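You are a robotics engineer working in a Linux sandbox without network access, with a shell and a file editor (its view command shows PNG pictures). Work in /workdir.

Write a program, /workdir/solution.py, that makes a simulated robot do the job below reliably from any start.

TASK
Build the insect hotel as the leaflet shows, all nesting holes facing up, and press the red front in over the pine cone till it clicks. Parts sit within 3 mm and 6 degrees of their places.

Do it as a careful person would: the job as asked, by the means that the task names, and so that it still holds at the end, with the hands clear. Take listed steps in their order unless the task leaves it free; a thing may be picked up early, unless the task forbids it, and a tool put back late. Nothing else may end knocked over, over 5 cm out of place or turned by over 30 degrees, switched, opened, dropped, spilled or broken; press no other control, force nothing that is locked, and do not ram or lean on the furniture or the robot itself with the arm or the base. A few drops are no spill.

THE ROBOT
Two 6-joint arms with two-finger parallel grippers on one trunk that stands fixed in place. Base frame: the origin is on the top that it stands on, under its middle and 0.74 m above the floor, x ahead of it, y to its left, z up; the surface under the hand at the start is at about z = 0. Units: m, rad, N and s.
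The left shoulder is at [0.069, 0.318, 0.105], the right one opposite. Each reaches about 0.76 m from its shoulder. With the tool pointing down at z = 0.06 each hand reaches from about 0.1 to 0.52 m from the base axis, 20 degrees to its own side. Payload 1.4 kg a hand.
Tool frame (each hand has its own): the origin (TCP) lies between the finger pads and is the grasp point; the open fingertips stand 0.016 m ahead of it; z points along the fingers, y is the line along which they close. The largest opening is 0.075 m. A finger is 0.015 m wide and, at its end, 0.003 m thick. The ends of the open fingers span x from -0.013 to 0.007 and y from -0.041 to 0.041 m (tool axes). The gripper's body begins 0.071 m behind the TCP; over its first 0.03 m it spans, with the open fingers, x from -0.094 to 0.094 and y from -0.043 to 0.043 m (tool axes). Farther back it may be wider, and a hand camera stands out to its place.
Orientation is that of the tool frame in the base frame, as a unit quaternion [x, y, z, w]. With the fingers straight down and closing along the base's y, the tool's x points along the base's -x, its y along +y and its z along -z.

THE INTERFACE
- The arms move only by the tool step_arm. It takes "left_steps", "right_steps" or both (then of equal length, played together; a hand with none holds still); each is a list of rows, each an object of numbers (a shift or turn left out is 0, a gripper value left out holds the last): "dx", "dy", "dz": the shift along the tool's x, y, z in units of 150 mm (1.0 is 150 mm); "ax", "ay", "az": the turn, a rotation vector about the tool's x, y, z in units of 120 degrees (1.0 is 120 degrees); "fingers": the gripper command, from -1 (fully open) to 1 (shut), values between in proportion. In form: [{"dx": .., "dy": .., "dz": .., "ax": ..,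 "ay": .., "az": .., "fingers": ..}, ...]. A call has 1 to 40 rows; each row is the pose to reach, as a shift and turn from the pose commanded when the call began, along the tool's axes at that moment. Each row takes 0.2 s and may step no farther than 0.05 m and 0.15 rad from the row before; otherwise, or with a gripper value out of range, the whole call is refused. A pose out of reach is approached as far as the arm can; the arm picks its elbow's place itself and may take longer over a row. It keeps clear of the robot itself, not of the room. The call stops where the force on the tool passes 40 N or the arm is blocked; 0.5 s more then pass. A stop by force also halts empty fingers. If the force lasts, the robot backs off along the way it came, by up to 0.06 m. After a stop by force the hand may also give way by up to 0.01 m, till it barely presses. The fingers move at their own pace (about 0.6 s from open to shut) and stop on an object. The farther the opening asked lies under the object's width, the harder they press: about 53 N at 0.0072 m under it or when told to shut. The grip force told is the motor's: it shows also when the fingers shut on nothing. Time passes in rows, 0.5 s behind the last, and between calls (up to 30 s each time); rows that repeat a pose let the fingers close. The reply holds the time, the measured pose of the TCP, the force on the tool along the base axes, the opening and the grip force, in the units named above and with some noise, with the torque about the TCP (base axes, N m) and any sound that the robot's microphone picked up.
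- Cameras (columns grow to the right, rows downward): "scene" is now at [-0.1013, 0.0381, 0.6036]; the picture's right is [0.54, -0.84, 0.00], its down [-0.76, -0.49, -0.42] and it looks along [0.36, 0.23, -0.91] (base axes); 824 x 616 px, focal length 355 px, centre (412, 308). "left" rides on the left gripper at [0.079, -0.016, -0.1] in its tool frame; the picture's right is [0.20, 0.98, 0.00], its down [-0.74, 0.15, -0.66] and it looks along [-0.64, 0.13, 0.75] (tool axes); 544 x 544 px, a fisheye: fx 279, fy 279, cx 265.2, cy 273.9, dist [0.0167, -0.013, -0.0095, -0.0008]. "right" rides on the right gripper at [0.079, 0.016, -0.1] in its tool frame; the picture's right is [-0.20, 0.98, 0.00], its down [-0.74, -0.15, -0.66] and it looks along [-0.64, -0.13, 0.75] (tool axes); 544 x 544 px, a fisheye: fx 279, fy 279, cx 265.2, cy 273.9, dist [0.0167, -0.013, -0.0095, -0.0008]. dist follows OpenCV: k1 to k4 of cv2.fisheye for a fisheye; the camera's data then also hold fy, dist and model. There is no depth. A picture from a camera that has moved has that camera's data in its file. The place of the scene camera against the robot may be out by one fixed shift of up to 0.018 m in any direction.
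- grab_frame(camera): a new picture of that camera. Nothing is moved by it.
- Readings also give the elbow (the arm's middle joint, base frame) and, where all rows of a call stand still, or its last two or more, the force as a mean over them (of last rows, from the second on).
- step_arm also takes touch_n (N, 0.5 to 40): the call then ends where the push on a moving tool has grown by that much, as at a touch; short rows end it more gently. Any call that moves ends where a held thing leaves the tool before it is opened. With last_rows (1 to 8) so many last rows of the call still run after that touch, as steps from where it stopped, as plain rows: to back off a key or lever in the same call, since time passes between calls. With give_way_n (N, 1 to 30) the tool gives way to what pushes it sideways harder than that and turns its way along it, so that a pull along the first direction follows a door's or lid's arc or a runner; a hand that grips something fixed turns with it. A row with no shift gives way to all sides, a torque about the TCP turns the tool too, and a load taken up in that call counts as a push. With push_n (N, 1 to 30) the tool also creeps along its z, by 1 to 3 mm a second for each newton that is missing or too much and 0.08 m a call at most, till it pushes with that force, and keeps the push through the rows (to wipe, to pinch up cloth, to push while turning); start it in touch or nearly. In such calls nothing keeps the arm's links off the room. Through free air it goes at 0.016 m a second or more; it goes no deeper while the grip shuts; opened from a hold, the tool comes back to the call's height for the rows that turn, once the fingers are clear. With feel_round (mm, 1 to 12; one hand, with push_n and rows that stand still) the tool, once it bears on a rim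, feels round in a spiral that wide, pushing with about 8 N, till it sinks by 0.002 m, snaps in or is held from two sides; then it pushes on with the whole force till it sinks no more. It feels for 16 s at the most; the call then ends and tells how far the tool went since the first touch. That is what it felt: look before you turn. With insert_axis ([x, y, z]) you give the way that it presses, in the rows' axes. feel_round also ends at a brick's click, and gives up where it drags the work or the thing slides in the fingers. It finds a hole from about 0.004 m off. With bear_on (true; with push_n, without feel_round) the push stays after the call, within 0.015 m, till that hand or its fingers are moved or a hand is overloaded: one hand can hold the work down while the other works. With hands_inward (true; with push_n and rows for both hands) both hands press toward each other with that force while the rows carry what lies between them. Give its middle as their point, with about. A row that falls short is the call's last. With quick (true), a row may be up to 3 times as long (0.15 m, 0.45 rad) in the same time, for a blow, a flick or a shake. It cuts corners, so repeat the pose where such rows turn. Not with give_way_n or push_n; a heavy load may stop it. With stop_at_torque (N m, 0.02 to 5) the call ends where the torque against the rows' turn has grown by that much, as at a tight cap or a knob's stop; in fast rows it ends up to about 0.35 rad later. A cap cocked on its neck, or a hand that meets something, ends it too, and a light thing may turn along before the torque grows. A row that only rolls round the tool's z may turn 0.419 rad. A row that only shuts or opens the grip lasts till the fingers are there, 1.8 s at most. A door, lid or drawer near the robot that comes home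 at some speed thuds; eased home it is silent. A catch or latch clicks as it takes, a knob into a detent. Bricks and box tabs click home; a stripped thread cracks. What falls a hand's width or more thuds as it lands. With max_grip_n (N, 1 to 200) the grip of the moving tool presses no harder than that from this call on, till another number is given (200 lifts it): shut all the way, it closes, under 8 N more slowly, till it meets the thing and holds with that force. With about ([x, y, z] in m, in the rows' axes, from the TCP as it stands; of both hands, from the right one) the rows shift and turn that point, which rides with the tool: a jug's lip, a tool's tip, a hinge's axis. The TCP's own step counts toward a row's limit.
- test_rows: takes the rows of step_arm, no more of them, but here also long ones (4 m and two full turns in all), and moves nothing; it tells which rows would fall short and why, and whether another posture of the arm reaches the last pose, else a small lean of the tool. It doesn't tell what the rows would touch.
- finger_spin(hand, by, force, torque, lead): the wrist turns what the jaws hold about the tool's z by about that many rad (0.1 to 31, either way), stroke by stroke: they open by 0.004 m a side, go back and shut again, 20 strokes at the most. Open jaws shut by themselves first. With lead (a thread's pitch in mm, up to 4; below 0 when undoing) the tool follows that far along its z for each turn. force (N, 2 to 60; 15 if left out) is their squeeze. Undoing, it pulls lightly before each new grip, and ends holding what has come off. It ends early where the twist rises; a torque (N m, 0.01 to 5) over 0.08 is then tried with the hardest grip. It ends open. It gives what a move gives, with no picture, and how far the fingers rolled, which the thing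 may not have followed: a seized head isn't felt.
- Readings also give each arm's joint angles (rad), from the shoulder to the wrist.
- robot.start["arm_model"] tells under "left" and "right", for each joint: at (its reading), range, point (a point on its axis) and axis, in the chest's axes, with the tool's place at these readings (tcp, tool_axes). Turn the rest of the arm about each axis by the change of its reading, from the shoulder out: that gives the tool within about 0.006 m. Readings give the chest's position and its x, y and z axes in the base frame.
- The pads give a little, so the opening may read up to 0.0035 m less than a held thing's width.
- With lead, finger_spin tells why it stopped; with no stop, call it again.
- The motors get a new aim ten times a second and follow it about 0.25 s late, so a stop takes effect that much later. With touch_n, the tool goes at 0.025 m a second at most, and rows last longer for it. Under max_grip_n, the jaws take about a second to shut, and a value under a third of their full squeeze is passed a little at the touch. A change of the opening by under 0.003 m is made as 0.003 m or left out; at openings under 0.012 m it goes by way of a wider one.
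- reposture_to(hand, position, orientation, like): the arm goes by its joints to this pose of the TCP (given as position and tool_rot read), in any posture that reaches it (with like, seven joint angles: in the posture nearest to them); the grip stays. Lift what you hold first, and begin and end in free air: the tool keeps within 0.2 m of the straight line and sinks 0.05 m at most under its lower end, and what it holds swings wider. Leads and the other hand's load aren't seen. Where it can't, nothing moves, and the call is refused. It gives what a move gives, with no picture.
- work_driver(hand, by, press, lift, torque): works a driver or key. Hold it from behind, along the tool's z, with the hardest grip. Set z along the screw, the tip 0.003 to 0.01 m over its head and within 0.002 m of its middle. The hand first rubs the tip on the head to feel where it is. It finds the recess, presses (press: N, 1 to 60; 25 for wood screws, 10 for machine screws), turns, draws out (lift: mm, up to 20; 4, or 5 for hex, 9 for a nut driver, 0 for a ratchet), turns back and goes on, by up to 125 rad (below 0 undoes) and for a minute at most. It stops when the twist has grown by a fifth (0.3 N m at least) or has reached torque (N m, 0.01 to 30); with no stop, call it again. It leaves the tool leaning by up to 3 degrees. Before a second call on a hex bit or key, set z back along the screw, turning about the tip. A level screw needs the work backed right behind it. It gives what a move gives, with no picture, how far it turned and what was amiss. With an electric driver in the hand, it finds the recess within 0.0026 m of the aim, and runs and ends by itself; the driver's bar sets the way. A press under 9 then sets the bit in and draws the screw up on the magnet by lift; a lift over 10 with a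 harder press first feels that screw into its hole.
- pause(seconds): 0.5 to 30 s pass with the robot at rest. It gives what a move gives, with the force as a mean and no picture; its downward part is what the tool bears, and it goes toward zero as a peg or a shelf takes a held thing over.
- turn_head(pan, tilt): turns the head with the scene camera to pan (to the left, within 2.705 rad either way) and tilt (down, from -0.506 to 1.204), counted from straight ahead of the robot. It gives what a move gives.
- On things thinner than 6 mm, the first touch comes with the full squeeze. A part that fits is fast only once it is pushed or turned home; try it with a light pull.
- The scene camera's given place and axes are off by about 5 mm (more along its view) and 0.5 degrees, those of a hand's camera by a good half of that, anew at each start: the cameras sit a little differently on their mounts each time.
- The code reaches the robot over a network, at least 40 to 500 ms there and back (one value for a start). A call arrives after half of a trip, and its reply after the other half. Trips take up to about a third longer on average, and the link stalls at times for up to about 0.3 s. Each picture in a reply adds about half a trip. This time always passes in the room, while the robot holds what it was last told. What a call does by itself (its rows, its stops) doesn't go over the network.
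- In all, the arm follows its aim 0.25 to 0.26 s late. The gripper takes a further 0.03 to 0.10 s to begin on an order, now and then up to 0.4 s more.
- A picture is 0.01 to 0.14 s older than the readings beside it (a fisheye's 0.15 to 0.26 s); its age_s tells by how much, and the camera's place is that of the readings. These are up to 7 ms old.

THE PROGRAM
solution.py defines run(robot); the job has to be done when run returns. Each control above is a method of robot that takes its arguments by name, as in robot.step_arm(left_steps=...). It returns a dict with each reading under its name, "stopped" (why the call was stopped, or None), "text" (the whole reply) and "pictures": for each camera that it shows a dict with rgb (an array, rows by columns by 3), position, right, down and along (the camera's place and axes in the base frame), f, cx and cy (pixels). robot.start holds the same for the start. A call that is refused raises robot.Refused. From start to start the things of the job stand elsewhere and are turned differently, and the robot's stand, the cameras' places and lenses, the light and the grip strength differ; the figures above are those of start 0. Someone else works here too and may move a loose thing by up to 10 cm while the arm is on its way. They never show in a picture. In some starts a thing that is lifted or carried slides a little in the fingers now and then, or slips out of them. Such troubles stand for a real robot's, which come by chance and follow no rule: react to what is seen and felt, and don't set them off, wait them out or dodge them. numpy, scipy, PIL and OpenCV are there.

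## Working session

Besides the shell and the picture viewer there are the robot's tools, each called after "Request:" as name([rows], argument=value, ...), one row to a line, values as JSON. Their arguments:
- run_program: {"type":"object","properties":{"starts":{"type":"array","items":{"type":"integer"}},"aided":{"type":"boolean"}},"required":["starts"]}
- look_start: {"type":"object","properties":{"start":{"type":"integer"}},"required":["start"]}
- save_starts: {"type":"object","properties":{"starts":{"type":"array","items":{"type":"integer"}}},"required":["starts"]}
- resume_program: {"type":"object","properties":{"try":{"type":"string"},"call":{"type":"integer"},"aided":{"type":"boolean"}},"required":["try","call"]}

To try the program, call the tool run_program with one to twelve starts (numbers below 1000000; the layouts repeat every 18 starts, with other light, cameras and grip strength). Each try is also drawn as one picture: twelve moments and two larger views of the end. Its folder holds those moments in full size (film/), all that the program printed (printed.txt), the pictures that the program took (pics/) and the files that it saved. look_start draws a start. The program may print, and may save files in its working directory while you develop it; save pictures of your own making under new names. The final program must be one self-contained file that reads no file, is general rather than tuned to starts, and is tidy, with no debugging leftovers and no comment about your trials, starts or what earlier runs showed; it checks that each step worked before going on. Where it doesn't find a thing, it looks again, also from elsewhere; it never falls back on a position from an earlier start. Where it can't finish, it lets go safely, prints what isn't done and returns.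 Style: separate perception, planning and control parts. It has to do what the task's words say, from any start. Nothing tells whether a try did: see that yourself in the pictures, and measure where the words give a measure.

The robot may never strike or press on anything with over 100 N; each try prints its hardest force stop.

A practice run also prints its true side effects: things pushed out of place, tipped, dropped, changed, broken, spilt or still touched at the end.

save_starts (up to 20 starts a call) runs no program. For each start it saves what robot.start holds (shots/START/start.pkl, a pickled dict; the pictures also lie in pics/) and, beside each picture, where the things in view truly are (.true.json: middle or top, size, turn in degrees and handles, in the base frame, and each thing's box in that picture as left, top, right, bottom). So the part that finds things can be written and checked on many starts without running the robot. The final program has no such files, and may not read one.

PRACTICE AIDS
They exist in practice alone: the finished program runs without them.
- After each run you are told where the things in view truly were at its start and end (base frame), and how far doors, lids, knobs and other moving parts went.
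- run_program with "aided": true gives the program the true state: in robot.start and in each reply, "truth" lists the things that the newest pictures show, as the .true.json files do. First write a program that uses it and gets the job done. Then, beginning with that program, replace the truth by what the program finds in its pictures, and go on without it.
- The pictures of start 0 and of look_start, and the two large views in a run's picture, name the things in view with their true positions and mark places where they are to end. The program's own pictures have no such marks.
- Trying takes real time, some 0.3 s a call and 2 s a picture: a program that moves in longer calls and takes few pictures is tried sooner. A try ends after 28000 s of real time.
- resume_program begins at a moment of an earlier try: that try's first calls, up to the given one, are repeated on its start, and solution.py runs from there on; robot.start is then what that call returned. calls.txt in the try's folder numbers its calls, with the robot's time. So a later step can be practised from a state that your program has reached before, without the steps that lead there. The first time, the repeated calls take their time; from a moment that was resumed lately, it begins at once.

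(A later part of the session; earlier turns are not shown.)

Request:
resume_program(try="015_start23", call=372, aided=true)

```text
start 23: the program ran to its end; ended at 938 s after 13 calls; force stops 0; side effects: ih block is still touched; picture: runs/017_start23/film.png
truly, at the start (base frame, m): short divider middle [0.4, -0.145, 0.038], turned 0.0 degrees; long divider middle [0.4, -0.205, 0.038], turned 0.0 degrees; bamboo tube middle [0.165, 0.315, 0.012], turned -90.0 degrees; bamboo tube middle [0.15, 0.097, 0.034], turned -106.0 degrees; bamboo tube middle [0.173, 0.153, 0.012], turned 91.0 degrees; bamboo tube middle [0.301, 0.463, 0.012], turned -179.0 degrees; bamboo tube middle [0.305, 0.31, 0.046], turned 160.0 degrees; bamboo tube middle [0.305, 0.25, 0.046], turned -150.0 degrees; bamboo tube middle [0.305, 0.19, 0.046], turned -100.0 degrees; drilled block middle [0.166, -0.027, 0.034], turned 60.0 degrees; drilled block middle [0.165, -0.207, 0.025], turned 93.0 degrees; drilled block middle [0.145, 0.044, 0.034], turned 104.0 degrees; nesting brick middle [0.243, -0.44, 0.025], turned 11.0 degrees; reed bundle middle [0.375, 0.199, 0.046], turned -172.0 degrees; pine cone middle [0.458, 0.195, 0.033], turned -90.0 degrees; roof board middle [0.4, -0.274, 0.052], turned 0.0 degrees
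truly, at the end (base frame, m): short divider middle [0.296, 0.019, 0.046], turned -1.0 degrees; long divider middle [0.296, 0.019, 0.046], turned 89.0 degrees; bamboo tube middle [0.256, 0.037, 0.054], turned -80.0 degrees; bamboo tube middle [0.278, 0.062, 0.054], turned -53.0 degrees; bamboo tube middle [0.281, 0.087, 0.054], turned 169.0 degrees; bamboo tube middle [0.173, 0.153, 0.012], turned 91.0 degrees; bamboo tube middle [0.254, 0.061, 0.054], turned -9.0 degrees; bamboo tube middle [0.365, 0.236, 0.024], turned 82.0 degrees; bamboo tube middle [0.255, 0.087, 0.054], turned -149.0 degrees; bamboo tube middle [0.28, 0.036, 0.054], turned -69.0 degrees; drilled block middle [0.265, -0.022, 0.054], turned 89.0 degrees; drilled block middle [0.251, -0.485, 0.058], turned 89.0 degrees; drilled block middle [0.265, -0.047, 0.054], turned 89.0 degrees; nesting brick middle [0.288, -0.428, 0.025], turned 49.0 degrees; reed bundle middle [0.375, 0.199, 0.046], turned -172.0 degrees; pine cone middle [0.458, 0.195, 0.033], turned -90.0 degrees
```

```bash
cd /workdir; cat runs/017_start23/log.txt
```

```text
start 923.8 [  66. -472.   35.] 0.0434 0.2 [([0.094, -0.48, 0.025], 90)] False None
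shut 926.1 [  67. -472.   35.] 0.0234 50.1 [([0.095, -0.479, 0.025], 90)] False None
lift 927.7 [  66. -472.   62.] 0.0234 50.3 [([0.094, -0.479, 0.051], 90)] False None
move 928.7 [  84. -472.   62.] 0.0234 50.0 [([0.111, -0.48, 0.052], 90)] False None
move 929.7 [ 104. -473.   63.] 0.0234 49.8 [([0.131, -0.48, 0.053], 90)] False None
move 930.7 [ 124. -473.   62.] 0.0234 49.5 [([0.152, -0.48, 0.054], 90)] False None
move 931.7 [ 145. -473.   62.] 0.0234 50.5 [([0.173, -0.48, 0.054], 90)] False None
move 932.7 [ 163. -477.   62.] 0.0234 50.2 [([0.192, -0.484, 0.055], 90)] False None
move 933.7 [ 183. -478.   62.] 0.0234 50.0 [([0.211, -0.485, 0.055], 90)] False None
move 934.6 [ 202. -479.   62.] 0.0234 49.8 [([0.231, -0.484, 0.057], 90)] False None
move 935.6 [ 222. -480.   63.] 0.0234 50.3 [([0.251, -0.485, 0.058], 90)] False None
end 938.2 [ 222. -480.   63.] 0.0234 49.8 [([0.251, -0.485, 0.058], 90)] False None
```

```bash
cd /workdir
cat > dev/seg.sh <<'EOF'
#!/bin/bash
# seg.sh RUN START FROM TO
awk -v a=$3 -v b=$4 '$1>=a && $1<=b' /workdir/runs/$(printf %03d $1)_start$2/log.txt | grep -v "examined\|  marks\|bearings\|  thing\| mount \| plan \|${X:-zzzz}" | sed 's/^ *\([0-9]*\) *[0-9]* */\1 /; s/\(\.[0-9]\)[0-9]\( \|\]\)/\1\2/g; s/TRUE-believed/T/; s/ \[\]//' | cut -c1-${W:-140}
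EOF
chmod +x dev/seg.sh; X="closely\|at grasp\|shut\| start " dev/seg.sh 15 29 268 322; echo; X="closely" dev/seg.sh 15 27 615 635
```

```text
274 in hand 0.734 39 [-1.6 -0.3 -0.8 1.2 32.3 16.1] 82
276 in hand 0.706 40 [0.2 -0.0 -0.6 -2.3 13.4 -5.8] 83
277 put down [-0.2 0.9 1.4 -1.6 1.0 -2.8]
281 ends bamboo tube <258.5 668.9 11.8 yaw0.0 lean90.0,0.0 LYING> [0.0 -0.7]
283 ends bamboo tube <266.4 669.6 9.0 yaw177.8 lean89.0,0.6 LYING> [0.0 -1.5]
283 LEG bamboo tube left <266.4 669.6 9.0 yaw177.8 lean89.0,0.6 LYING> grasp <288.5 669.9 20.7 yaw-179.4 lean-0.8,0.0 DOWN> to <228.5 623.9 
294 in hand 0.6 67 [-0.0 0.3 -1.5 2.5 7.0 -9.3] 88
297 in hand 0.664 67 [0.1 0.2 0.2 4.2 -0.6 -0.9] 89
298 put down [-0.2 -0.1 0.3 3.9 0.8 1.1]
300 LEG bamboo tube left <228.5 623.9 11.8 yaw150.0 lean-60.0,30.0 LYING> grasp <201.5 639.5 19.2 yaw-30.0 lean25.7,-14.5 DOWN> to None
309 in hand 0.792 56 [0.8 -0.1 0.3 10.7 -10.3 -14.1] 92
312 in hand 0.738 56 [-0.2 0.1 0.1 4.4 -18.6 -7.2] 93
312 hotel 0.776 582 [-1.1 -1.0 0.6 -1.0 -0.1 -18.9] 93
316 reached [-0.4 -2.1 43.0] [-4.0 0.1 38.0] [-9.0 -20.7 1.9] [-0.4, -0.3, -0.8]
319 in hand 0.768 56 [-0.1 0.1 -0.0 -0.5 -16.5 -1.6] 94
319 hotel 0.781 608 [-0.6 -0.2 0.6 0.3 0.4 -16.3] 94
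322 reached [0.8 -2.7 45.8] [-4.0 0.1 38.0] [-10.7 -27.3 -1.7] [1.8, -0.1, 1.4]

615 survey 13 missing ['bamboo tube']
615 MISHAP no bamboo tube is to be found
615 GIVEN UP bamboo tube no bamboo tube is to be found
615 LEG pine cone left <469.8 192.5 31.7 yaw5.2 lean0.0,-0.0> grasp <469.4 197.4 40.1 yaw95.2 lean2.6,-29.8 DOWN> to None
622 at grasp [1.0 0.6 4.8] T [-0.8 -1.3 1.0] tilt 0
623 shut 39.8 42 [0.5 0.8 2.3 0.1 -2.3 3.1]
625 in hand 0.481 52 [-6.0 1.4 8.4 -4.5 386.4 1.3] 212
627 in hand 0.461 63 [2.0 -1.0 -3.6 9.3 516.3 -4.2] 213
627 hotel 0.825 152 [-1.3 -0.8 -0.0 -0.9 0.3 -14.4] 213
628 ! left 12 stopped: stopped in row 10 (left hand): the force on the tool passed its limit at 46 N (the readings are from after the stop);
628 start [-19.2 -14.1 60.1] room -151
631 ! left 2 stopped: stopped in row 2 (left hand): the arm was blocked (hand on something outside); the commanded pose is now the measured 
632 ! left 40 stopped: stopped in row 26 (left hand): the force on the tool passed its limit at 42 N (the readings are from after the stop);
632 reached [-9.6 2.2 132.2] [0.0 0.0 38.0] [-15.6 -75.2 -22.4] [-1.5, 2.5, 2.6]
635 ! left 4 stopped: stopped in row 4 (left hand): the arm was blocked (hand on something outside); the commanded pose is now the measured 
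635 MISHAP the left arm was stopped on its way
635 MISHAP no pine cone can be reached
635 MISHAP no pine cone can be reached
635 MISHAP no pine cone can be reached
635 MISHAP no pine cone can be reached
635 MISHAP no pine cone can be reached
635 GIVEN UP pine cone no pine cone can be reached
635 MISHAP no red front can be reached
635 MISHAP no red front can be reached
635 MISHAP no red front can be reached
635 MISHAP no red front can be reached
635 MISHAP no red front can be reached
635 MISHAP no red front can be reached
635 GIVEN UP red front no red front can be reached
```

```bash
cd /workdir && wc -l src/*.py && ls dev
```

```text
   277 src/a_geometry.py
   261 src/b_kit.py
   211 src/c1_view.py
    79 src/c2_calibration.py
   119 src/c3_scene.py
   146 src/c4_finder.py
   138 src/d1_room.py
   127 src/d2_planner.py
   138 src/e_control.py
   243 src/f1_workshop.py
   212 src/f2_builder.py
  1951 total
G.pkl
H17.pkl
ba.py
base.py
build.sh
cal0.py
cal1.py
cal2.py
det.py
detall.sh
e1.py
e2.py
e3.py
e4.py
ed.py
fing.py
geo.py
geo2.py
hooks.py
k0.py
kin.py
lg.sh
lib.py
ls_truth.py
mis.sh
mock.py
orth.py
plan.py
pp.py
r1.py
scene0.pkl
scene1.pkl
scene10.pkl
scene11.pkl
scene12.pkl
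scene13.pkl
scene14.pkl
scene15.pkl
scene16.pkl
scene17.pkl
scene2.pkl
scene3.pkl
scene4.pkl
scene5.pkl
scene6.pkl
scene7.pkl
scene8.pkl
scene9.pkl
sec.sh
seg.sh
sheet.py
show.py
t.py
tr.py
truecam.py
x1.py
x2.py
```

```bash
cd /workdir && cat src/f2_builder.py
```

```text
class Builder:
    """Takes the parts and puts them into the hotel."""

    def __init__(self, shop, lookout):
        self.shop, self.lookout, self.scene = shop, lookout, shop.scene

    def fill(self, seat):
        """Gets a part into the seat, trying anew after each mishap."""
        mishaps = []
        while len(mishaps) < 6:
            try:
                leg = self.plan(seat)
                self.pick(leg)
                if leg.station is None:
                    return self.insert(leg, seat)
                self.put_down(leg.arm, leg.station @ leg.symmetry)
            except Mishap as mishap:
                log("MISHAP", mishap)  # dev
                mishaps.append(mishap)
                self.empty_hands()
        raise mishaps[-1]

    def plan(self, seat):
        kind = seat.kind
        if self.lookout.last_seen or not self.scene.loose(kind):
            self.lookout.survey()
        if not self.scene.loose(kind):
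            raise Mishap(f"no {kind.name} is to be found")
        leg = self.planner(kind).toward(seat)
        unclear = [thing for thing in ([leg.thing] if leg else self.scene.loose(kind)) if not thing.ends_known]
        if unclear and self.lookout.find_ends(unclear[0]):
            return self.plan(seat)
        if unclear:
            leg = self.planner(kind).aside(unclear[0], unclear[0].position)
        leg = leg or self.make_room(seat)
        if leg is None:
            raise Mishap(f"no {kind.name} can be reached")
        log("LEG", kind.name, leg.arm.hand, leg.thing.pose, "grasp", leg.thing.pose @ leg.grasp, "to", leg.station)  # dev
        return leg

    def planner(self, kind):
        return Planner(self.scene, self.shop.arms, self.shop.obstacles, kind)

    def make_room(self, seat):
        """A leg that takes away the nearest neighbour of a part that the hands can't get at, or None."""
        pairs = [(np.linalg.norm(other.position - thing.position), thing, other)
                 for thing, other in itertools.product(self.scene.loose(seat.kind), self.scene.loose()) if other is not thing]
        for distance, thing, other in sorted(pairs, key=lambda pair: pair[0]):
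            leg = distance < Planner.ELBOW_ROOM and self.planner(other.kind).aside(other, thing.position)
            if leg:
                return leg
        return None

    def reachable(self, arm, tool, rises):
        """The first of the poses so much higher than this one that the arm reaches."""
        for rise in rises:
            if arm.kinematics.margin(arm.model.angles(shift(z=rise) @ tool)) > 0.01:
                return shift(z=rise) @ tool
        raise Mishap("a pose is out of reach")

    def pick(self, leg):
        arm, thing = leg.arm, leg.thing
        thing.troubles += 1
        hover = hovering(thing.pose @ leg.grasp, apply(thing.pose, thing.kind.shape.corners))
        self.shop.travel(arm, arm.model.angles(self.reachable(arm, hover, (0.02, 0.01, 0))), leg.opening)
        self.lookout.look_closely(arm, thing)
        tool = thing.pose @ leg.grasp
        hover = hovering(tool, apply(thing.pose, thing.kind.shape.corners))
        arm.glide([hover], 6 * MM)
        arm.settle(hover, PINCH[:3, 3], 1.5 * MM)
        arm.glide([tool], 5 * MM)
        miss = difference(arm.tool, tool)[:3]
        log("at grasp", miss * 1e3, true_state(thing))  # dev
        if np.linalg.norm(miss) > 6 * MM:
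            arm.glide([hover], 6 * MM)
            raise Mishap(f"the fingers don't get round the {thing.kind.name}")
        arm.shut(thing.kind.squeeze)
        log("shut", arm.opening * 1e3, leg.width * 1e3, difference(arm.tool, tool) * 1e3)  # dev
        if not -5 * MM < arm.opening - leg.width < 3 * MM:
            arm.open(leg.opening)
            arm.glide([hover], 6 * MM)
            raise Mishap(f"the fingers didn't close on the {thing.kind.name}")
        arm.held, arm.grip, arm.source = thing, inverse(arm.tool) @ thing.pose, thing.pose
        arm.grip[1, 3] = inverse(leg.grasp)[1, 3]
        self.lift(arm)
        self.lookout.look_in_hand(arm, self.shop.hand_view(arm))

    def lift(self, arm):
        """Raises the load straight up until it is clear of its neighbours."""
        points = apply(arm.tool @ arm.grip, arm.held.kind.shape.points)
        rise = max(25 * MM, 8 * MM - self.shop.obstacles(arm, arm.held).headroom(points, 1))
        arm.glide([self.reachable(arm, arm.tool, np.linspace(rise, 0, 8))], 6 * MM)
        self.check_hold(arm)

    def check_hold(self, arm):
        if arm.opening < 3 * MM:
            thing, arm.held = arm.held, None
            self.lookout.forget(thing)
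            raise Mishap(f"the {thing.kind.name} slipped out of the fingers")

    def carry(self, arm, pose):
        """Brings the load to this pose or a little above, and looks how it sits in the hand."""
        self.shop.travel(arm, arm.model.angles(self.reachable(arm, pose @ inverse(arm.grip), (0, -0.005, -0.01))))
        self.check_hold(arm)
        view = self.shop.hand_view(arm)
        self.lookout.look_in_hand(arm, view)
        return view

    def put_down(self, arm, pose):
        thing = arm.held
        self.carry(arm, shift(z=25 * MM) @ pose)
        arm.glide([shift(z=height) @ pose @ inverse(arm.grip) for height in (12 * MM, -3 * MM)])
        log("put down", difference(arm.tool @ arm.grip, pose) * 1e3)  # dev
        thing.pose, thing.troubles = pose, thing.troubles - 1
        self.let_go(arm, Planner.CLEARANCES[0])

    def let_go(self, arm, clearance):
        thing, tool = arm.held, arm.tool
        arm.held = None
        arm.open(arm.opening + 2 * MM + clearance)
        hover = hovering(tool, apply(thing.pose, thing.kind.shape.corners))
        arm.glide([self.reachable(arm, hover, (0, -0.005)), self.reachable(arm, hover, (0.02, 0.01, 0, -0.005))], 5 * MM)

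    def empty_hands(self):
        for arm in self.shop.arms:
            if arm.held:
                arm.held.troubles += 1
                with contextlib.suppress(Mishap):
                    self.check_hold(arm)
                    self.put_down(arm, arm.source)

    def insert(self, leg, seat):
        arm, thing = leg.arm, leg.thing
        for _ in range(3):
            hotel = self.lookout.look_at_hotel(arm, self.carry(arm, self.scene.hotel @ seat.above @ leg.symmetry))
            holding = leg.symmetry @ inverse(arm.grip)
            arm.sounds = ""
            if self.lead_in(arm, seat, hotel, holding) and (thing.kind is not FRONT or self.press_home(arm)):
                break
            self.lift(arm)
        else:
            raise Mishap(f"the {thing.kind.name} doesn't go in")
        thing.pose, thing.seat = self.scene.hotel @ seat.pose @ leg.symmetry, seat
        self.let_go(arm, Planner.RELEASE)
        view = self.shop.hand_view(arm)
        hotel = self.lookout.look_at_hotel(arm, view)
        wanted = hotel @ seat.pose @ leg.symmetry
        fit = Fit(thing.kind.shape, wanted, [view.for_edges_of(thing.kind)], spread(2 * MM, 0.03), 6, self.scene.shapes(thing))
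        log("SEATED", thing.kind.name, fit.support, difference(fit.pose, wanted) * 1e3, true_state(thing), view.n)  # dev

    def lead_in(self, arm, seat, hotel, holding):
        """Takes the load along the seat's way and down. Tells whether it went in."""
        lead, way, home = (inverse(holding) @ seat.lead)[:3, 3], hotel @ seat.way @ holding, hotel @ seat.home @ holding
        frames = arm.model.frames(arm.model.angles(self.scene.hotel @ seat.pose @ holding)[None])
        room = headroom(frames, arm.opening + 2 * MM + Planner.RELEASE, self.shop.obstacles(arm, arm.held))[0]
        end = shift(z=np.clip(-room, -2 * MM, seat.drop)) @ home

        def has_reached(tool):
            self.check_hold(arm)
            log("  reached", (apply(arm.tool, lead) - apply(hotel @ seat.pose @ holding, lead)) * 1e3, (apply(tool, lead) - apply(hotel @ seat.pose @ holding, lead)) * 1e3, difference(arm.tool, tool)[3:] * 1e3, arm.reply[arm.hand + "_wrist_force"])  # dev
            return apply(arm.tool, lead)[2] < max(apply(tool, lead)[2], apply(home, lead)[2]) + 4.5 * MM

        arm.glide(way[:1], 4 * MM)
        log("  start", (apply(arm.tool, lead) - apply(way[0], lead)) * 1e3, "room", room * 1e3)  # dev
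        arm.settle(way[0], lead)
        for step in way[1:-1] if STEPWISE(seat) else []:  # dev
            arm.glide([step], 2.5 * MM)  # dev
            log("  step", (apply(arm.tool, lead) - apply(hotel @ seat.pose @ holding, lead)) * 1e3, (apply(step, lead) - apply(hotel @ seat.pose @ holding, lead)) * 1e3, difference(arm.tool, step)[3:] * 1e3)  # dev
            way = way[-2:]  # dev
        arm.glide(way[1:], 2.5 * MM)
        if not has_reached(way[-1]):
            return False
        arm.glide([end], 4 * MM)
        for _ in range(3):
            if has_reached(end):
                return True
            self.jiggle(arm, end)
        return has_reached(end)

    def jiggle(self, arm, end):
        """Frees a load that has stuck on its way down: circles with a light push, then goes on."""
        height = arm.tool[2, 3] - end[2, 3]
        circle = [nudged(end, [7 * MM * np.cos(a), 7 * MM * np.sin(a), height - a * MM / 2, 0, 0, 0]) for a in range(13)]
        arm.glide(circle + [end], 4 * MM)

    def press_home(self, arm):
        """Presses the front down, harder each time, until it clicks. Tells whether it did."""
        angles, point = arm.angles, arm.grip[:3, 3]
        for force in (15, 24, 33, 42, 50):
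            if arm.has_heard_a_click():
                break
            arm.bear_down(angles, point, [(0, 0, -force)])
            log("  press", force, difference(arm.kinematics.tool(arm.angles), arm.kinematics.tool(angles)) * 1e3, arm.reply[arm.hand + "_wrist_force"])  # dev
        arm.bear_down(arm.angles, point, [(0, 0, 0)])
        return arm.has_heard_a_click()


def run(robot):
    shop = Workshop(robot)
    views = shop.get_ready()
    lookout = Lookout(shop)
    lookout.survey(views)
    builder = Builder(shop, lookout)
    for seat in chosen_seats(shop):
        try:
            builder.fill(seat)
        except Mishap as mishap:
            log("GIVEN UP", seat.kind.name, mishap)
    for arm in shop.arms:
        shop.park(arm)
```

```bash
cd /workdir && cat src/f1_workshop.py src/e_control.py
```

```text
# =============================================================================
# The job
# =============================================================================

class Workshop:
    """The robot at its table: moves the arms through free air and keeps the scene up to date."""

    def __init__(self, robot):
        self.robot = robot
        self.arms = [Arm(robot, hand) for hand in HANDS]
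        self.scene = None
        self.table_colours = {}

    def other(self, arm):
        return self.arms[arm is self.arms[0]]

    def obstacles(self, arm, without=None):
        """What stands in this arm's way while the other one is parked."""
        other = self.other(arm)
        frames = other.model.frames(other.rest)
        parked = [apply(frames[joint], shape.corners) for joint, shape in [*ARM_LINKS, (-1, gripper_shape(FULL_OPENING))]]
        return Obstacles(self.scene.bodies(without) + parked)

    def travel(self, arm, posture, opening=None):
        """Takes the arm to a posture through free air, after the other one has made room."""
        if posture is not arm.rest:
            self.park(self.other(arm))
        arm.confirm_aim()
        if not arm.swing(Router(arm, self.obstacles(arm, arm.held)).route(arm.angles, posture), opening):
            raise Mishap(f"the {arm.hand} arm was stopped on its way")

    def park(self, arm):
        if np.abs(arm.angles - arm.rest).max() > 0.1:
            self.travel(arm, arm.rest)

    def get_ready(self):
        """Clears the view, finds the hotel and measures both arms against it. Returns the views taken."""
        for arm in self.arms:
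            arm.swing([arm.aim - [0, 0.3, 0, 0, 0, 0], arm.rest], FULL_OPENING)
            arm.confirm_aim()
        for pan in (None, 0.0, 0.6, -0.6):
            if pan is not None:
                self.robot.turn_head(pan=pan, tilt=1.05)
            hotel = find_hotel(View(self.robot.grab_frame(camera="scene")["pictures"]["scene"]))
            if hotel is not None:
                break
        else:
            raise Mishap("the hotel's frame isn't to be seen")
        self.scene = Scene(hotel)
        log("hotel", hotel)  # dev
        views = [view for arm in self.arms for view in self.calibrate(arm)]
        self.scene.robot = make_pose(np.mean([arm.model.errors[:3] for arm in self.arms], axis=0) * [1, 1, 0])
        return views

    def calibrate(self, arm):
        middle = apply(self.scene.hotel, [0.02, 0, 0.05])
        postures, eyes = viewpoints(arm, middle, (0.19, 0.27), self.obstacles(arm))
        chosen = spread_out(postures * [2, 1, 1, 1, 1.5, 0.7], np.argmax(eyes[:, 2] - 0.1 * np.abs(postures[:, 4:]).sum(axis=1)), 8)
        views = []
        for index in chosen[:1] + sorted(chosen[1:], key=lambda index: postures[index, 5]):
            self.travel(arm, postures[index])
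            views.append(self.hand_view(arm))
            self.take_bearings(arm, views[-1], HOTEL_IN_JIG if arm.model.sightings else HOTEL, self.scene.hotel)
        if len(arm.model.sightings) < 4:
            raise Mishap(f"the {arm.hand} hand's camera doesn't find the hotel")
        arm.model.mount = find_mount(views[:4], arm.opening, arm.model.mount)
        arm.model.solve()
        log("mount", arm.model.mount, arm.model.errors * 1e3)  # dev
        for view in views:
            view.pose = arm.model.camera(view.angles)
        return views

    def take_bearings(self, arm, view, shape, pose):
        """Lets the arm's calibration learn from where a shape of known pose shows in the view."""
        prior = carried(arm.model.certainty(view.angles), view.pose, pose)
        others = self.scene.shapes()[shape is not TRAY:]
        if len(arm.model.sightings) < 8:
            fit = search(shape, pose, [view], prior, others)
        else:
            fit = Fit(shape, pose, [view], prior, 12, others)
        log("bearings", arm.hand, fit.support, fit.count, difference(pose @ inverse(fit.pose) @ arm.tool, arm.tool) * 1e3)  # dev
        if fit.support > (0.4 if shape is TRAY else 0.55) and fit.count > 60:
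            arm.model.learn(view.angles, pose @ inverse(fit.pose) @ view.pose, carried(fit.information, pose, view.pose))
            view.pose = arm.model.camera(view.angles)

    def hand_view(self, arm):
        view = View(arm.picture())
        view.angles = arm.angles
        view.pose = arm.model.camera(view.angles)
        return self._prepared(view, arm.hand)

    def scene_view(self):
        view = self._prepared(View(self.robot.grab_frame(camera="scene")["pictures"]["scene"]), "scene")
        fit = search(HOTEL_IN_JIG, self.scene.jig, [view], spread(12 * MM, 0.01), tries=3)
        view.pose = self.scene.jig @ inverse(fit.pose) @ view.pose
        return view

    def _prepared(self, view, camera):
        view.blockers = [blocker for arm in self.arms for blocker in arm_blockers(arm)]
        points = apply(self.scene.jig, grid((-0.2, 0.2), (-0.55, 0.55), 0.015))
        colours = table_colours(view, points[self.scene.off_the_mat(points) > 0.025])
        colours = self.table_colours[camera] = np.vstack([colours, self.table_colours.get(camera, view.white)])[:2000]
        view.white = white_of(colours)
        keep_view(view, camera)  # dev
        return view


class Lookout:
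    """Looks for the parts and keeps the scene up to date."""

    def __init__(self, shop):
        self.shop, self.scene = shop, shop.scene
        self.last_seen = []

    def look_at(self, point, merit, distances=(0.22, 0.3), sights=AHEAD):
        """A list with the view of a point from the eye that has the most merit, or an empty one."""
        options = []
        for arm in self.shop.arms:
            postures, eyes = viewpoints(arm, point, distances, self.shop.obstacles(arm), sights)
            merits = merit(eyes) - 0.05 * np.abs(postures[:, 4:]).sum(axis=1) - 0.02 * np.abs(postures - arm.angles).max(axis=1)
            options += [(merits[index], arm, postures[index]) for index in np.argsort(-merits)[:2]]
        for _, arm, posture in sorted(options, key=lambda option: -option[0]):
            with contextlib.suppress(Mishap):
                self.shop.travel(arm, posture)
                view = self.shop.hand_view(arm)
                self.shop.take_bearings(arm, view, TRAY, self.scene.jig)
                return [view]
        return []

    def look_anew(self, point, views):
        """Adds a view of the point from a side that the other views don't have."""
        sides = [unit(view.eye - point) for view in views
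                 if np.linalg.norm(view.eye - point) < 0.35 and view.shows(point[None], self.scene.shapes()[:1]).all()]

        def novelty(eyes):
            sights = unit(eyes - point)
            return sights[:, 2] + 1.5 * np.min([np.linalg.norm(sights - side, axis=1) for side in sides] or 0, axis=0)

        views += self.look_at(point, novelty)

    def survey(self, views=(), wanted=KINDS):
        """Looks for the missing parts: where they were last seen, all over the table, and at what seems doubtful."""
        for arm in self.shop.arms:
            self.shop.park(arm)
        views = [*views, self.shop.scene_view()]
        table = list(apply(self.scene.jig, [(x, y, 0.03) for y in (-0.45, -0.22, 0.22, 0.45) for x in (-0.12, 0.12)]))
        between = list(apply(self.scene.jig, [(0, 0.36, 0.03), (0.1, 0.33, 0.03), (-0.17, 0, 0.03), (0, -0.33, 0.03)]))
        doubtful = []
        for places in (self.last_seen * 3, doubtful, table, doubtful, between, doubtful):
            if places and any(self.scene.missing(kind) for kind in wanted):
                for place in places:
                    self.look_anew(place, views)
                finder = Finder(self.scene, views)
                doubtful[:] = [place for kind in KINDS if self.scene.missing(kind) for place in finder.find(kind)[:2] * 2]
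                log("survey", len(views), "missing", [kind.name for kind in KINDS if self.scene.missing(kind)])  # dev
        self.last_seen = []
        for thing in self.scene.loose():
            if not thing.ends_known:
                thing.turn_right_way_round(views, self.scene.shapes(thing))
            log("  thing", thing.kind.name, thing.pose, thing.ends_known)  # dev

    def find_ends(self, thing):
        """Looks at a part's faces until it is clear where its holes or its key are. Tells whether it is."""
        kind, others, views = thing.kind, self.scene.shapes(thing), []
        poses = thing.pose @ kind.lookalikes
        spots, normals = apply(poses, kind.marks[1].mean(axis=0)[None])[:, 0], poses[:, :3, :3] @ kind.marked_face
        obstacles, verdicts = Obstacles(self.scene.bodies(thing)), np.zeros(len(poses))

        def frontal(eyes):
            sights = unit(eyes[:, None] - spots)
            lines = spots[:, None] + sights[:, :, None] * np.arange(0.01, 0.15, 0.004)[:, None]
            slants = np.sum(sights * normals, axis=2) * (obstacles.headroom(lines, 1) > 0) * (verdicts > -1)
            clearness = slants.max(axis=1) * 0.5 / np.linalg.norm(eyes - thing.position, axis=1)
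            return slants.max(axis=1) + clearness - 0.5 * sum(np.linalg.norm(eyes - view.eye, axis=1) < 0.05 for view in views)

        for lead in [1.0] * (len(poses) + 1) + [0.3]:
            views += self.look_at(thing.position, frontal, (0.18, 0.32), AHEAD + BESIDE_THE_FINGERS)
            verdicts = thing.turn_right_way_round(views, others, lead)
            log("ends", kind.name, thing.pose, verdicts)  # dev
            if thing.ends_known:
                return True
        return False

    def forget(self, thing):
        log("forget", thing.kind.name, thing.pose)  # dev
        self.scene.things.remove(thing)
        self.last_seen.append(np.append(thing.position[:2], 0.03))

    def notice_moves(self, view):
        """Forgets the loose parts that are no longer in their places, as far as this view shows."""
        for thing in self.scene.loose():
            tints = tints_within(thing.kind, thing.pose, [view], self.scene.shapes(thing))
            near = view.fisheye is None or np.linalg.norm(view.eye - thing.position) < 0.3
            if near and len(tints) > 15 and has_colour(tints, ANY_PART).mean() < 0.45:
                self.forget(thing)

    def look_closely(self, arm, thing):
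        """Measures a part on the table from the hand that hovers over it."""
        view, kind, others = self.shop.hand_view(arm), thing.kind, self.scene.shapes(thing)
        fit = Fit(kind.shape, thing.pose, [view.for_edges_of(kind)], spread((3 * MM, 3 * MM, MM), (0.01, 0.01, 0.04)), 6, others)
        if fit.support < 0.6:
            prior = spread((6 * MM, 6 * MM, MM), (0.01, 0.01, 0.1))
            fit = search(kind.shape, thing.pose, [view.for_edges_of(kind)], prior, others, 3, 1500)
        purity = likeness(tints_within(kind, fit.pose, [view], others), kind.colour)
        log("closely", kind.name, fit.pose, fit.support, purity.mean(), difference(fit.pose, thing.pose) * 1e3, view.n)  # dev
        if fit.support > 0.45 and len(purity) and purity.mean() > 0.45:
            thing.pose = fit.pose
        else:
            self.forget(thing)
        self.notice_moves(view)
        self.notice_moves(self.shop.scene_view())
        if self.last_seen:
            raise Mishap("a part isn't where it was")

    def look_in_hand(self, arm, view):
        """Measures how the part sits between the fingers."""
        kind, tool = arm.held.kind, arm.tool
        pose, views = tool @ arm.grip, [view.for_edges_of(kind)]
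        prior = carried(spread((2 * MM, 0.7 * MM, 1.5 * MM), (0.02, 0.05, 0.02), tool), tool @ PINCH, pose)
        fit = Fit(kind.shape, pose, views, prior, 6)
        if fit.support < 0.65:
            prior = carried(spread((5 * MM, 0.7 * MM, 5 * MM), (0.02, 0.2, 0.02), tool), tool @ PINCH, pose)
            fit = max(fit, search(kind.shape, pose, views, prior), key=lambda other: other.support + 0.05 * (other is fit))
        log("in hand", fit.support, fit.count, difference(inverse(tool) @ fit.pose, arm.grip) * 1e3, view.n)  # dev
        if fit.support > 0.4:
            arm.grip = inverse(tool) @ fit.pose
        arm.held.pose = tool @ arm.grip

    def look_at_hotel(self, arm, view):
        """The hotel's pose as this arm finds it from where it is. It is loose in its jig, so the scene follows it."""
        hotel, others = self.scene.hotel, self.scene.shapes()[1:]
        doubt = np.linalg.inv(carried(arm.model.certainty(view.angles), view.pose, hotel))
        slide = np.diag([2 * MM, MM, 0, 0, 0, 0.01]) ** 2
        fit = Fit(HOTEL, hotel, [view], np.linalg.inv(doubt + slide), 6, others)
        if fit.support < 0.6:
            fit = search(HOTEL, hotel, [view], np.linalg.inv(doubt + 16 * slide), others)
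        log("hotel", fit.support, fit.count, difference(fit.pose, self.scene.jig) * 1e3, view.n)  # dev
        if fit.support < 0.4:
            raise Mishap("the hotel isn't where it was")
        self.scene.move_hotel(level_pose(*fit.pose[:2, 3], 0, yaw_of(fit.pose)))
        return fit.pose


# =============================================================================
# Control
# =============================================================================

class Arm:
    """One arm: its readings, its moves and what it holds (`held`, at the pose `grip` in the tool's axes)."""

    STIFFNESS = np.array([80.0, 80.0, 80.0, 10.0, 10.0, 10.0])
    FRICTION = np.array([3.0, 4.5, 4.0, 4.0, 4.5, 4.0]) / 1000

    def __init__(self, robot, hand):
        self.robot, self.hand, self.reply = robot, hand, robot.start
        self.kinematics = Kinematics(hand, robot.start)
        self.model = Calibration(self.kinematics, inverse(self.reading) @ View(self.picture()).pose)
        self.rest = np.array([1.3 if hand == "left" else -1.3, -0.1, 0, -0.15, 0, 0])
        self.aim, self.aim_is_known = self.angles, False
        self.trim, self.drag = np.zeros(6), np.zeros(6)
        self.held = self.grip = self.source = None
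        self.sounds = ""

    @property
    def reading(self):
        return make_pose(self.reply[self.hand + "_position"],
                         Rotation.from_quat(self.reply[self.hand + "_tool_rot"]).as_matrix())

    @property
    def angles(self):
        return self.kinematics.angles(self.reading)

    @property
    def tool(self):
        return self.model.tool(self.angles)

    @property
    def opening(self):
        return self.reply[self.hand + "_width"]

    def has_heard_a_click(self):
        return "snap" in self.sounds or "click" in self.sounds

    def picture(self):
        return self.robot.grab_frame(camera=self.hand)["pictures"][self.hand]

    def _play(self, postures, opening=None, **options):
        """Commands one posture a row. Tells whether the robot went through all of them."""
        postures = np.clip(postures, self.kinematics.limits[0] + 0.01, self.kinematics.limits[1] - 0.01)
        for first in range(0, len(postures), 40):
            part = postures[first:first + 40]
            changes = difference(inverse(self.kinematics.tool(self.aim)) @ self.kinematics.tool(part), np.eye(4))
            rows = [dict(zip(("dx", "dy", "dz", "ax", "ay", "az"), row))
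                    for row in (changes / np.repeat([0.15, 120 * DEG], 3)).tolist()]
            if opening is not None:
                rows[0]["fingers"] = float(np.clip(1 - 2 * opening / FULL_OPENING, -1, 1))
            self.reply = self.robot.step_arm(**{self.hand + "_steps": rows}, **options)
            self.aim = part[-1]
            self.sounds += str(self.reply.get("heard") or "")
            trace_call(self, len(rows))  # dev
            if self.reply["stopped"] or any("out of reach" in key for key in self.reply):
                self.aim, self.aim_is_known, self.drag = self.angles, False, np.zeros(6)
                return False
        return True

    def confirm_aim(self):
        """After a stop the commanded pose is only roughly known: sets it anew. For free air only."""
        if not self.aim_is_known:
            pose = self.kinematics.tool(self.aim)
            with contextlib.suppress(self.robot.Refused):
                self.reply = self.robot.reposture_to(
                    hand=self.hand, position=pose[:3, 3].tolist(), like=self.reply[self.hand + "_joint angles"],
                    orientation=Rotation.from_matrix(pose[:3, :3]).as_quat().tolist())
                self.aim_is_known = True

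    def exertion(self, angles, point, force):
        """How far beyond these angles the soft joints must be commanded to exert the force at the point."""
        return self.kinematics.torques(angles, point, force) / self.STIFFNESS

    def _sag(self, angles):
        if not self.held:
            return np.zeros(6)
        return self.exertion(angles, (self.kinematics.tool(angles) @ self.grip)[:3, 3], [0, 0, self.held.kind.weight])

    def swing(self, postures, opening=None):
        """Goes briskly from posture to posture, easing in and out at each."""
        self.trim, self.drag = np.zeros(6), np.zeros(6)
        rows = [self.aim]
        for posture in postures:
            start, end = rows[-1], posture + self._sag(posture)
            tools = self.kinematics.tool(np.linspace(start, end, 21))
            distance, angle = gap(tools[1:], tools[:-1])
            count = 2 + int(20 * np.pi / 2 * max(distance.max() / 0.045, angle.max() / 0.14))
            rows += [start + (end - start) * (1 - np.cos(np.pi * (row + 1) / count)) / 2 for row in range(count)]
        return self._play(np.array(rows[1:] + rows[-1:]), opening)

    def glide(self, tools, pace=3 * MM, opening=None):
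        """Takes the tool slowly along straight lines through these true poses, by `pace` a row.

        Each joint is commanded ahead by as much as its friction holds it back.
        """
        postures = [self.aim - self.trim - self._sag(self.aim) - self.FRICTION * self.drag]
        for tool in tools:
            if self.kinematics.margin(self.model.angles(tool)) < -0.02:
                raise Mishap("a pose is out of reach")
            start = self.model.tool(postures[-1])
            distance, angle = gap(tool, start)
            count = 1 + int(max(distance, 0.08 * angle) / pace)
            postures += list(self.model.angles(nudged(start, np.outer(np.arange(1, count + 1) / count, difference(tool, start)))))
        rows = []
        for before, posture in zip(postures, postures[1:]):
            self.drag = np.clip(self.drag + (posture - before) / 0.003, -1, 1)
            rows.append(posture + self.trim + self._sag(posture) + self.FRICTION * self.drag)
        return self._play(np.array(rows + rows[-1:]), opening)

    def settle(self, tool, point, tolerance=2 * MM):
        """Corrects the command until a point (in the tool's axes) is within tolerance of where this pose puts it."""
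        wanted = self.model.angles(tool)
        for _ in range(3):
            if np.linalg.norm(apply(self.tool, point) - apply(tool, point)) < tolerance:
                return
            correction = np.clip(0.6 * (wanted - self.angles), -0.02, 0.02)
            self.trim = self.trim + correction
            self._play(np.array([self.aim + correction] * 2))

    def open(self, opening):
        self._play(np.array([self.aim] * 3), opening)

    def shut(self, squeeze=200):
        self._play(np.array([self.aim] * 4), 0.0, max_grip_n=squeeze)

    def bear_down(self, angles, point, forces):
        """From these angles pushes the point (in the tool's axes) with each force in turn, without leaning the tool."""
        point = apply(self.kinematics.tool(angles), point)
        rows = [self.aim]
        for force in forces:
            end = angles + self.exertion(angles, point, force)
            rows += list(np.linspace(rows[-1], end, 2 + int(np.abs(end - rows[-1]).max() / 0.025))[1:])
        return self._play(np.array(rows[1:] + rows[-1:]))
```

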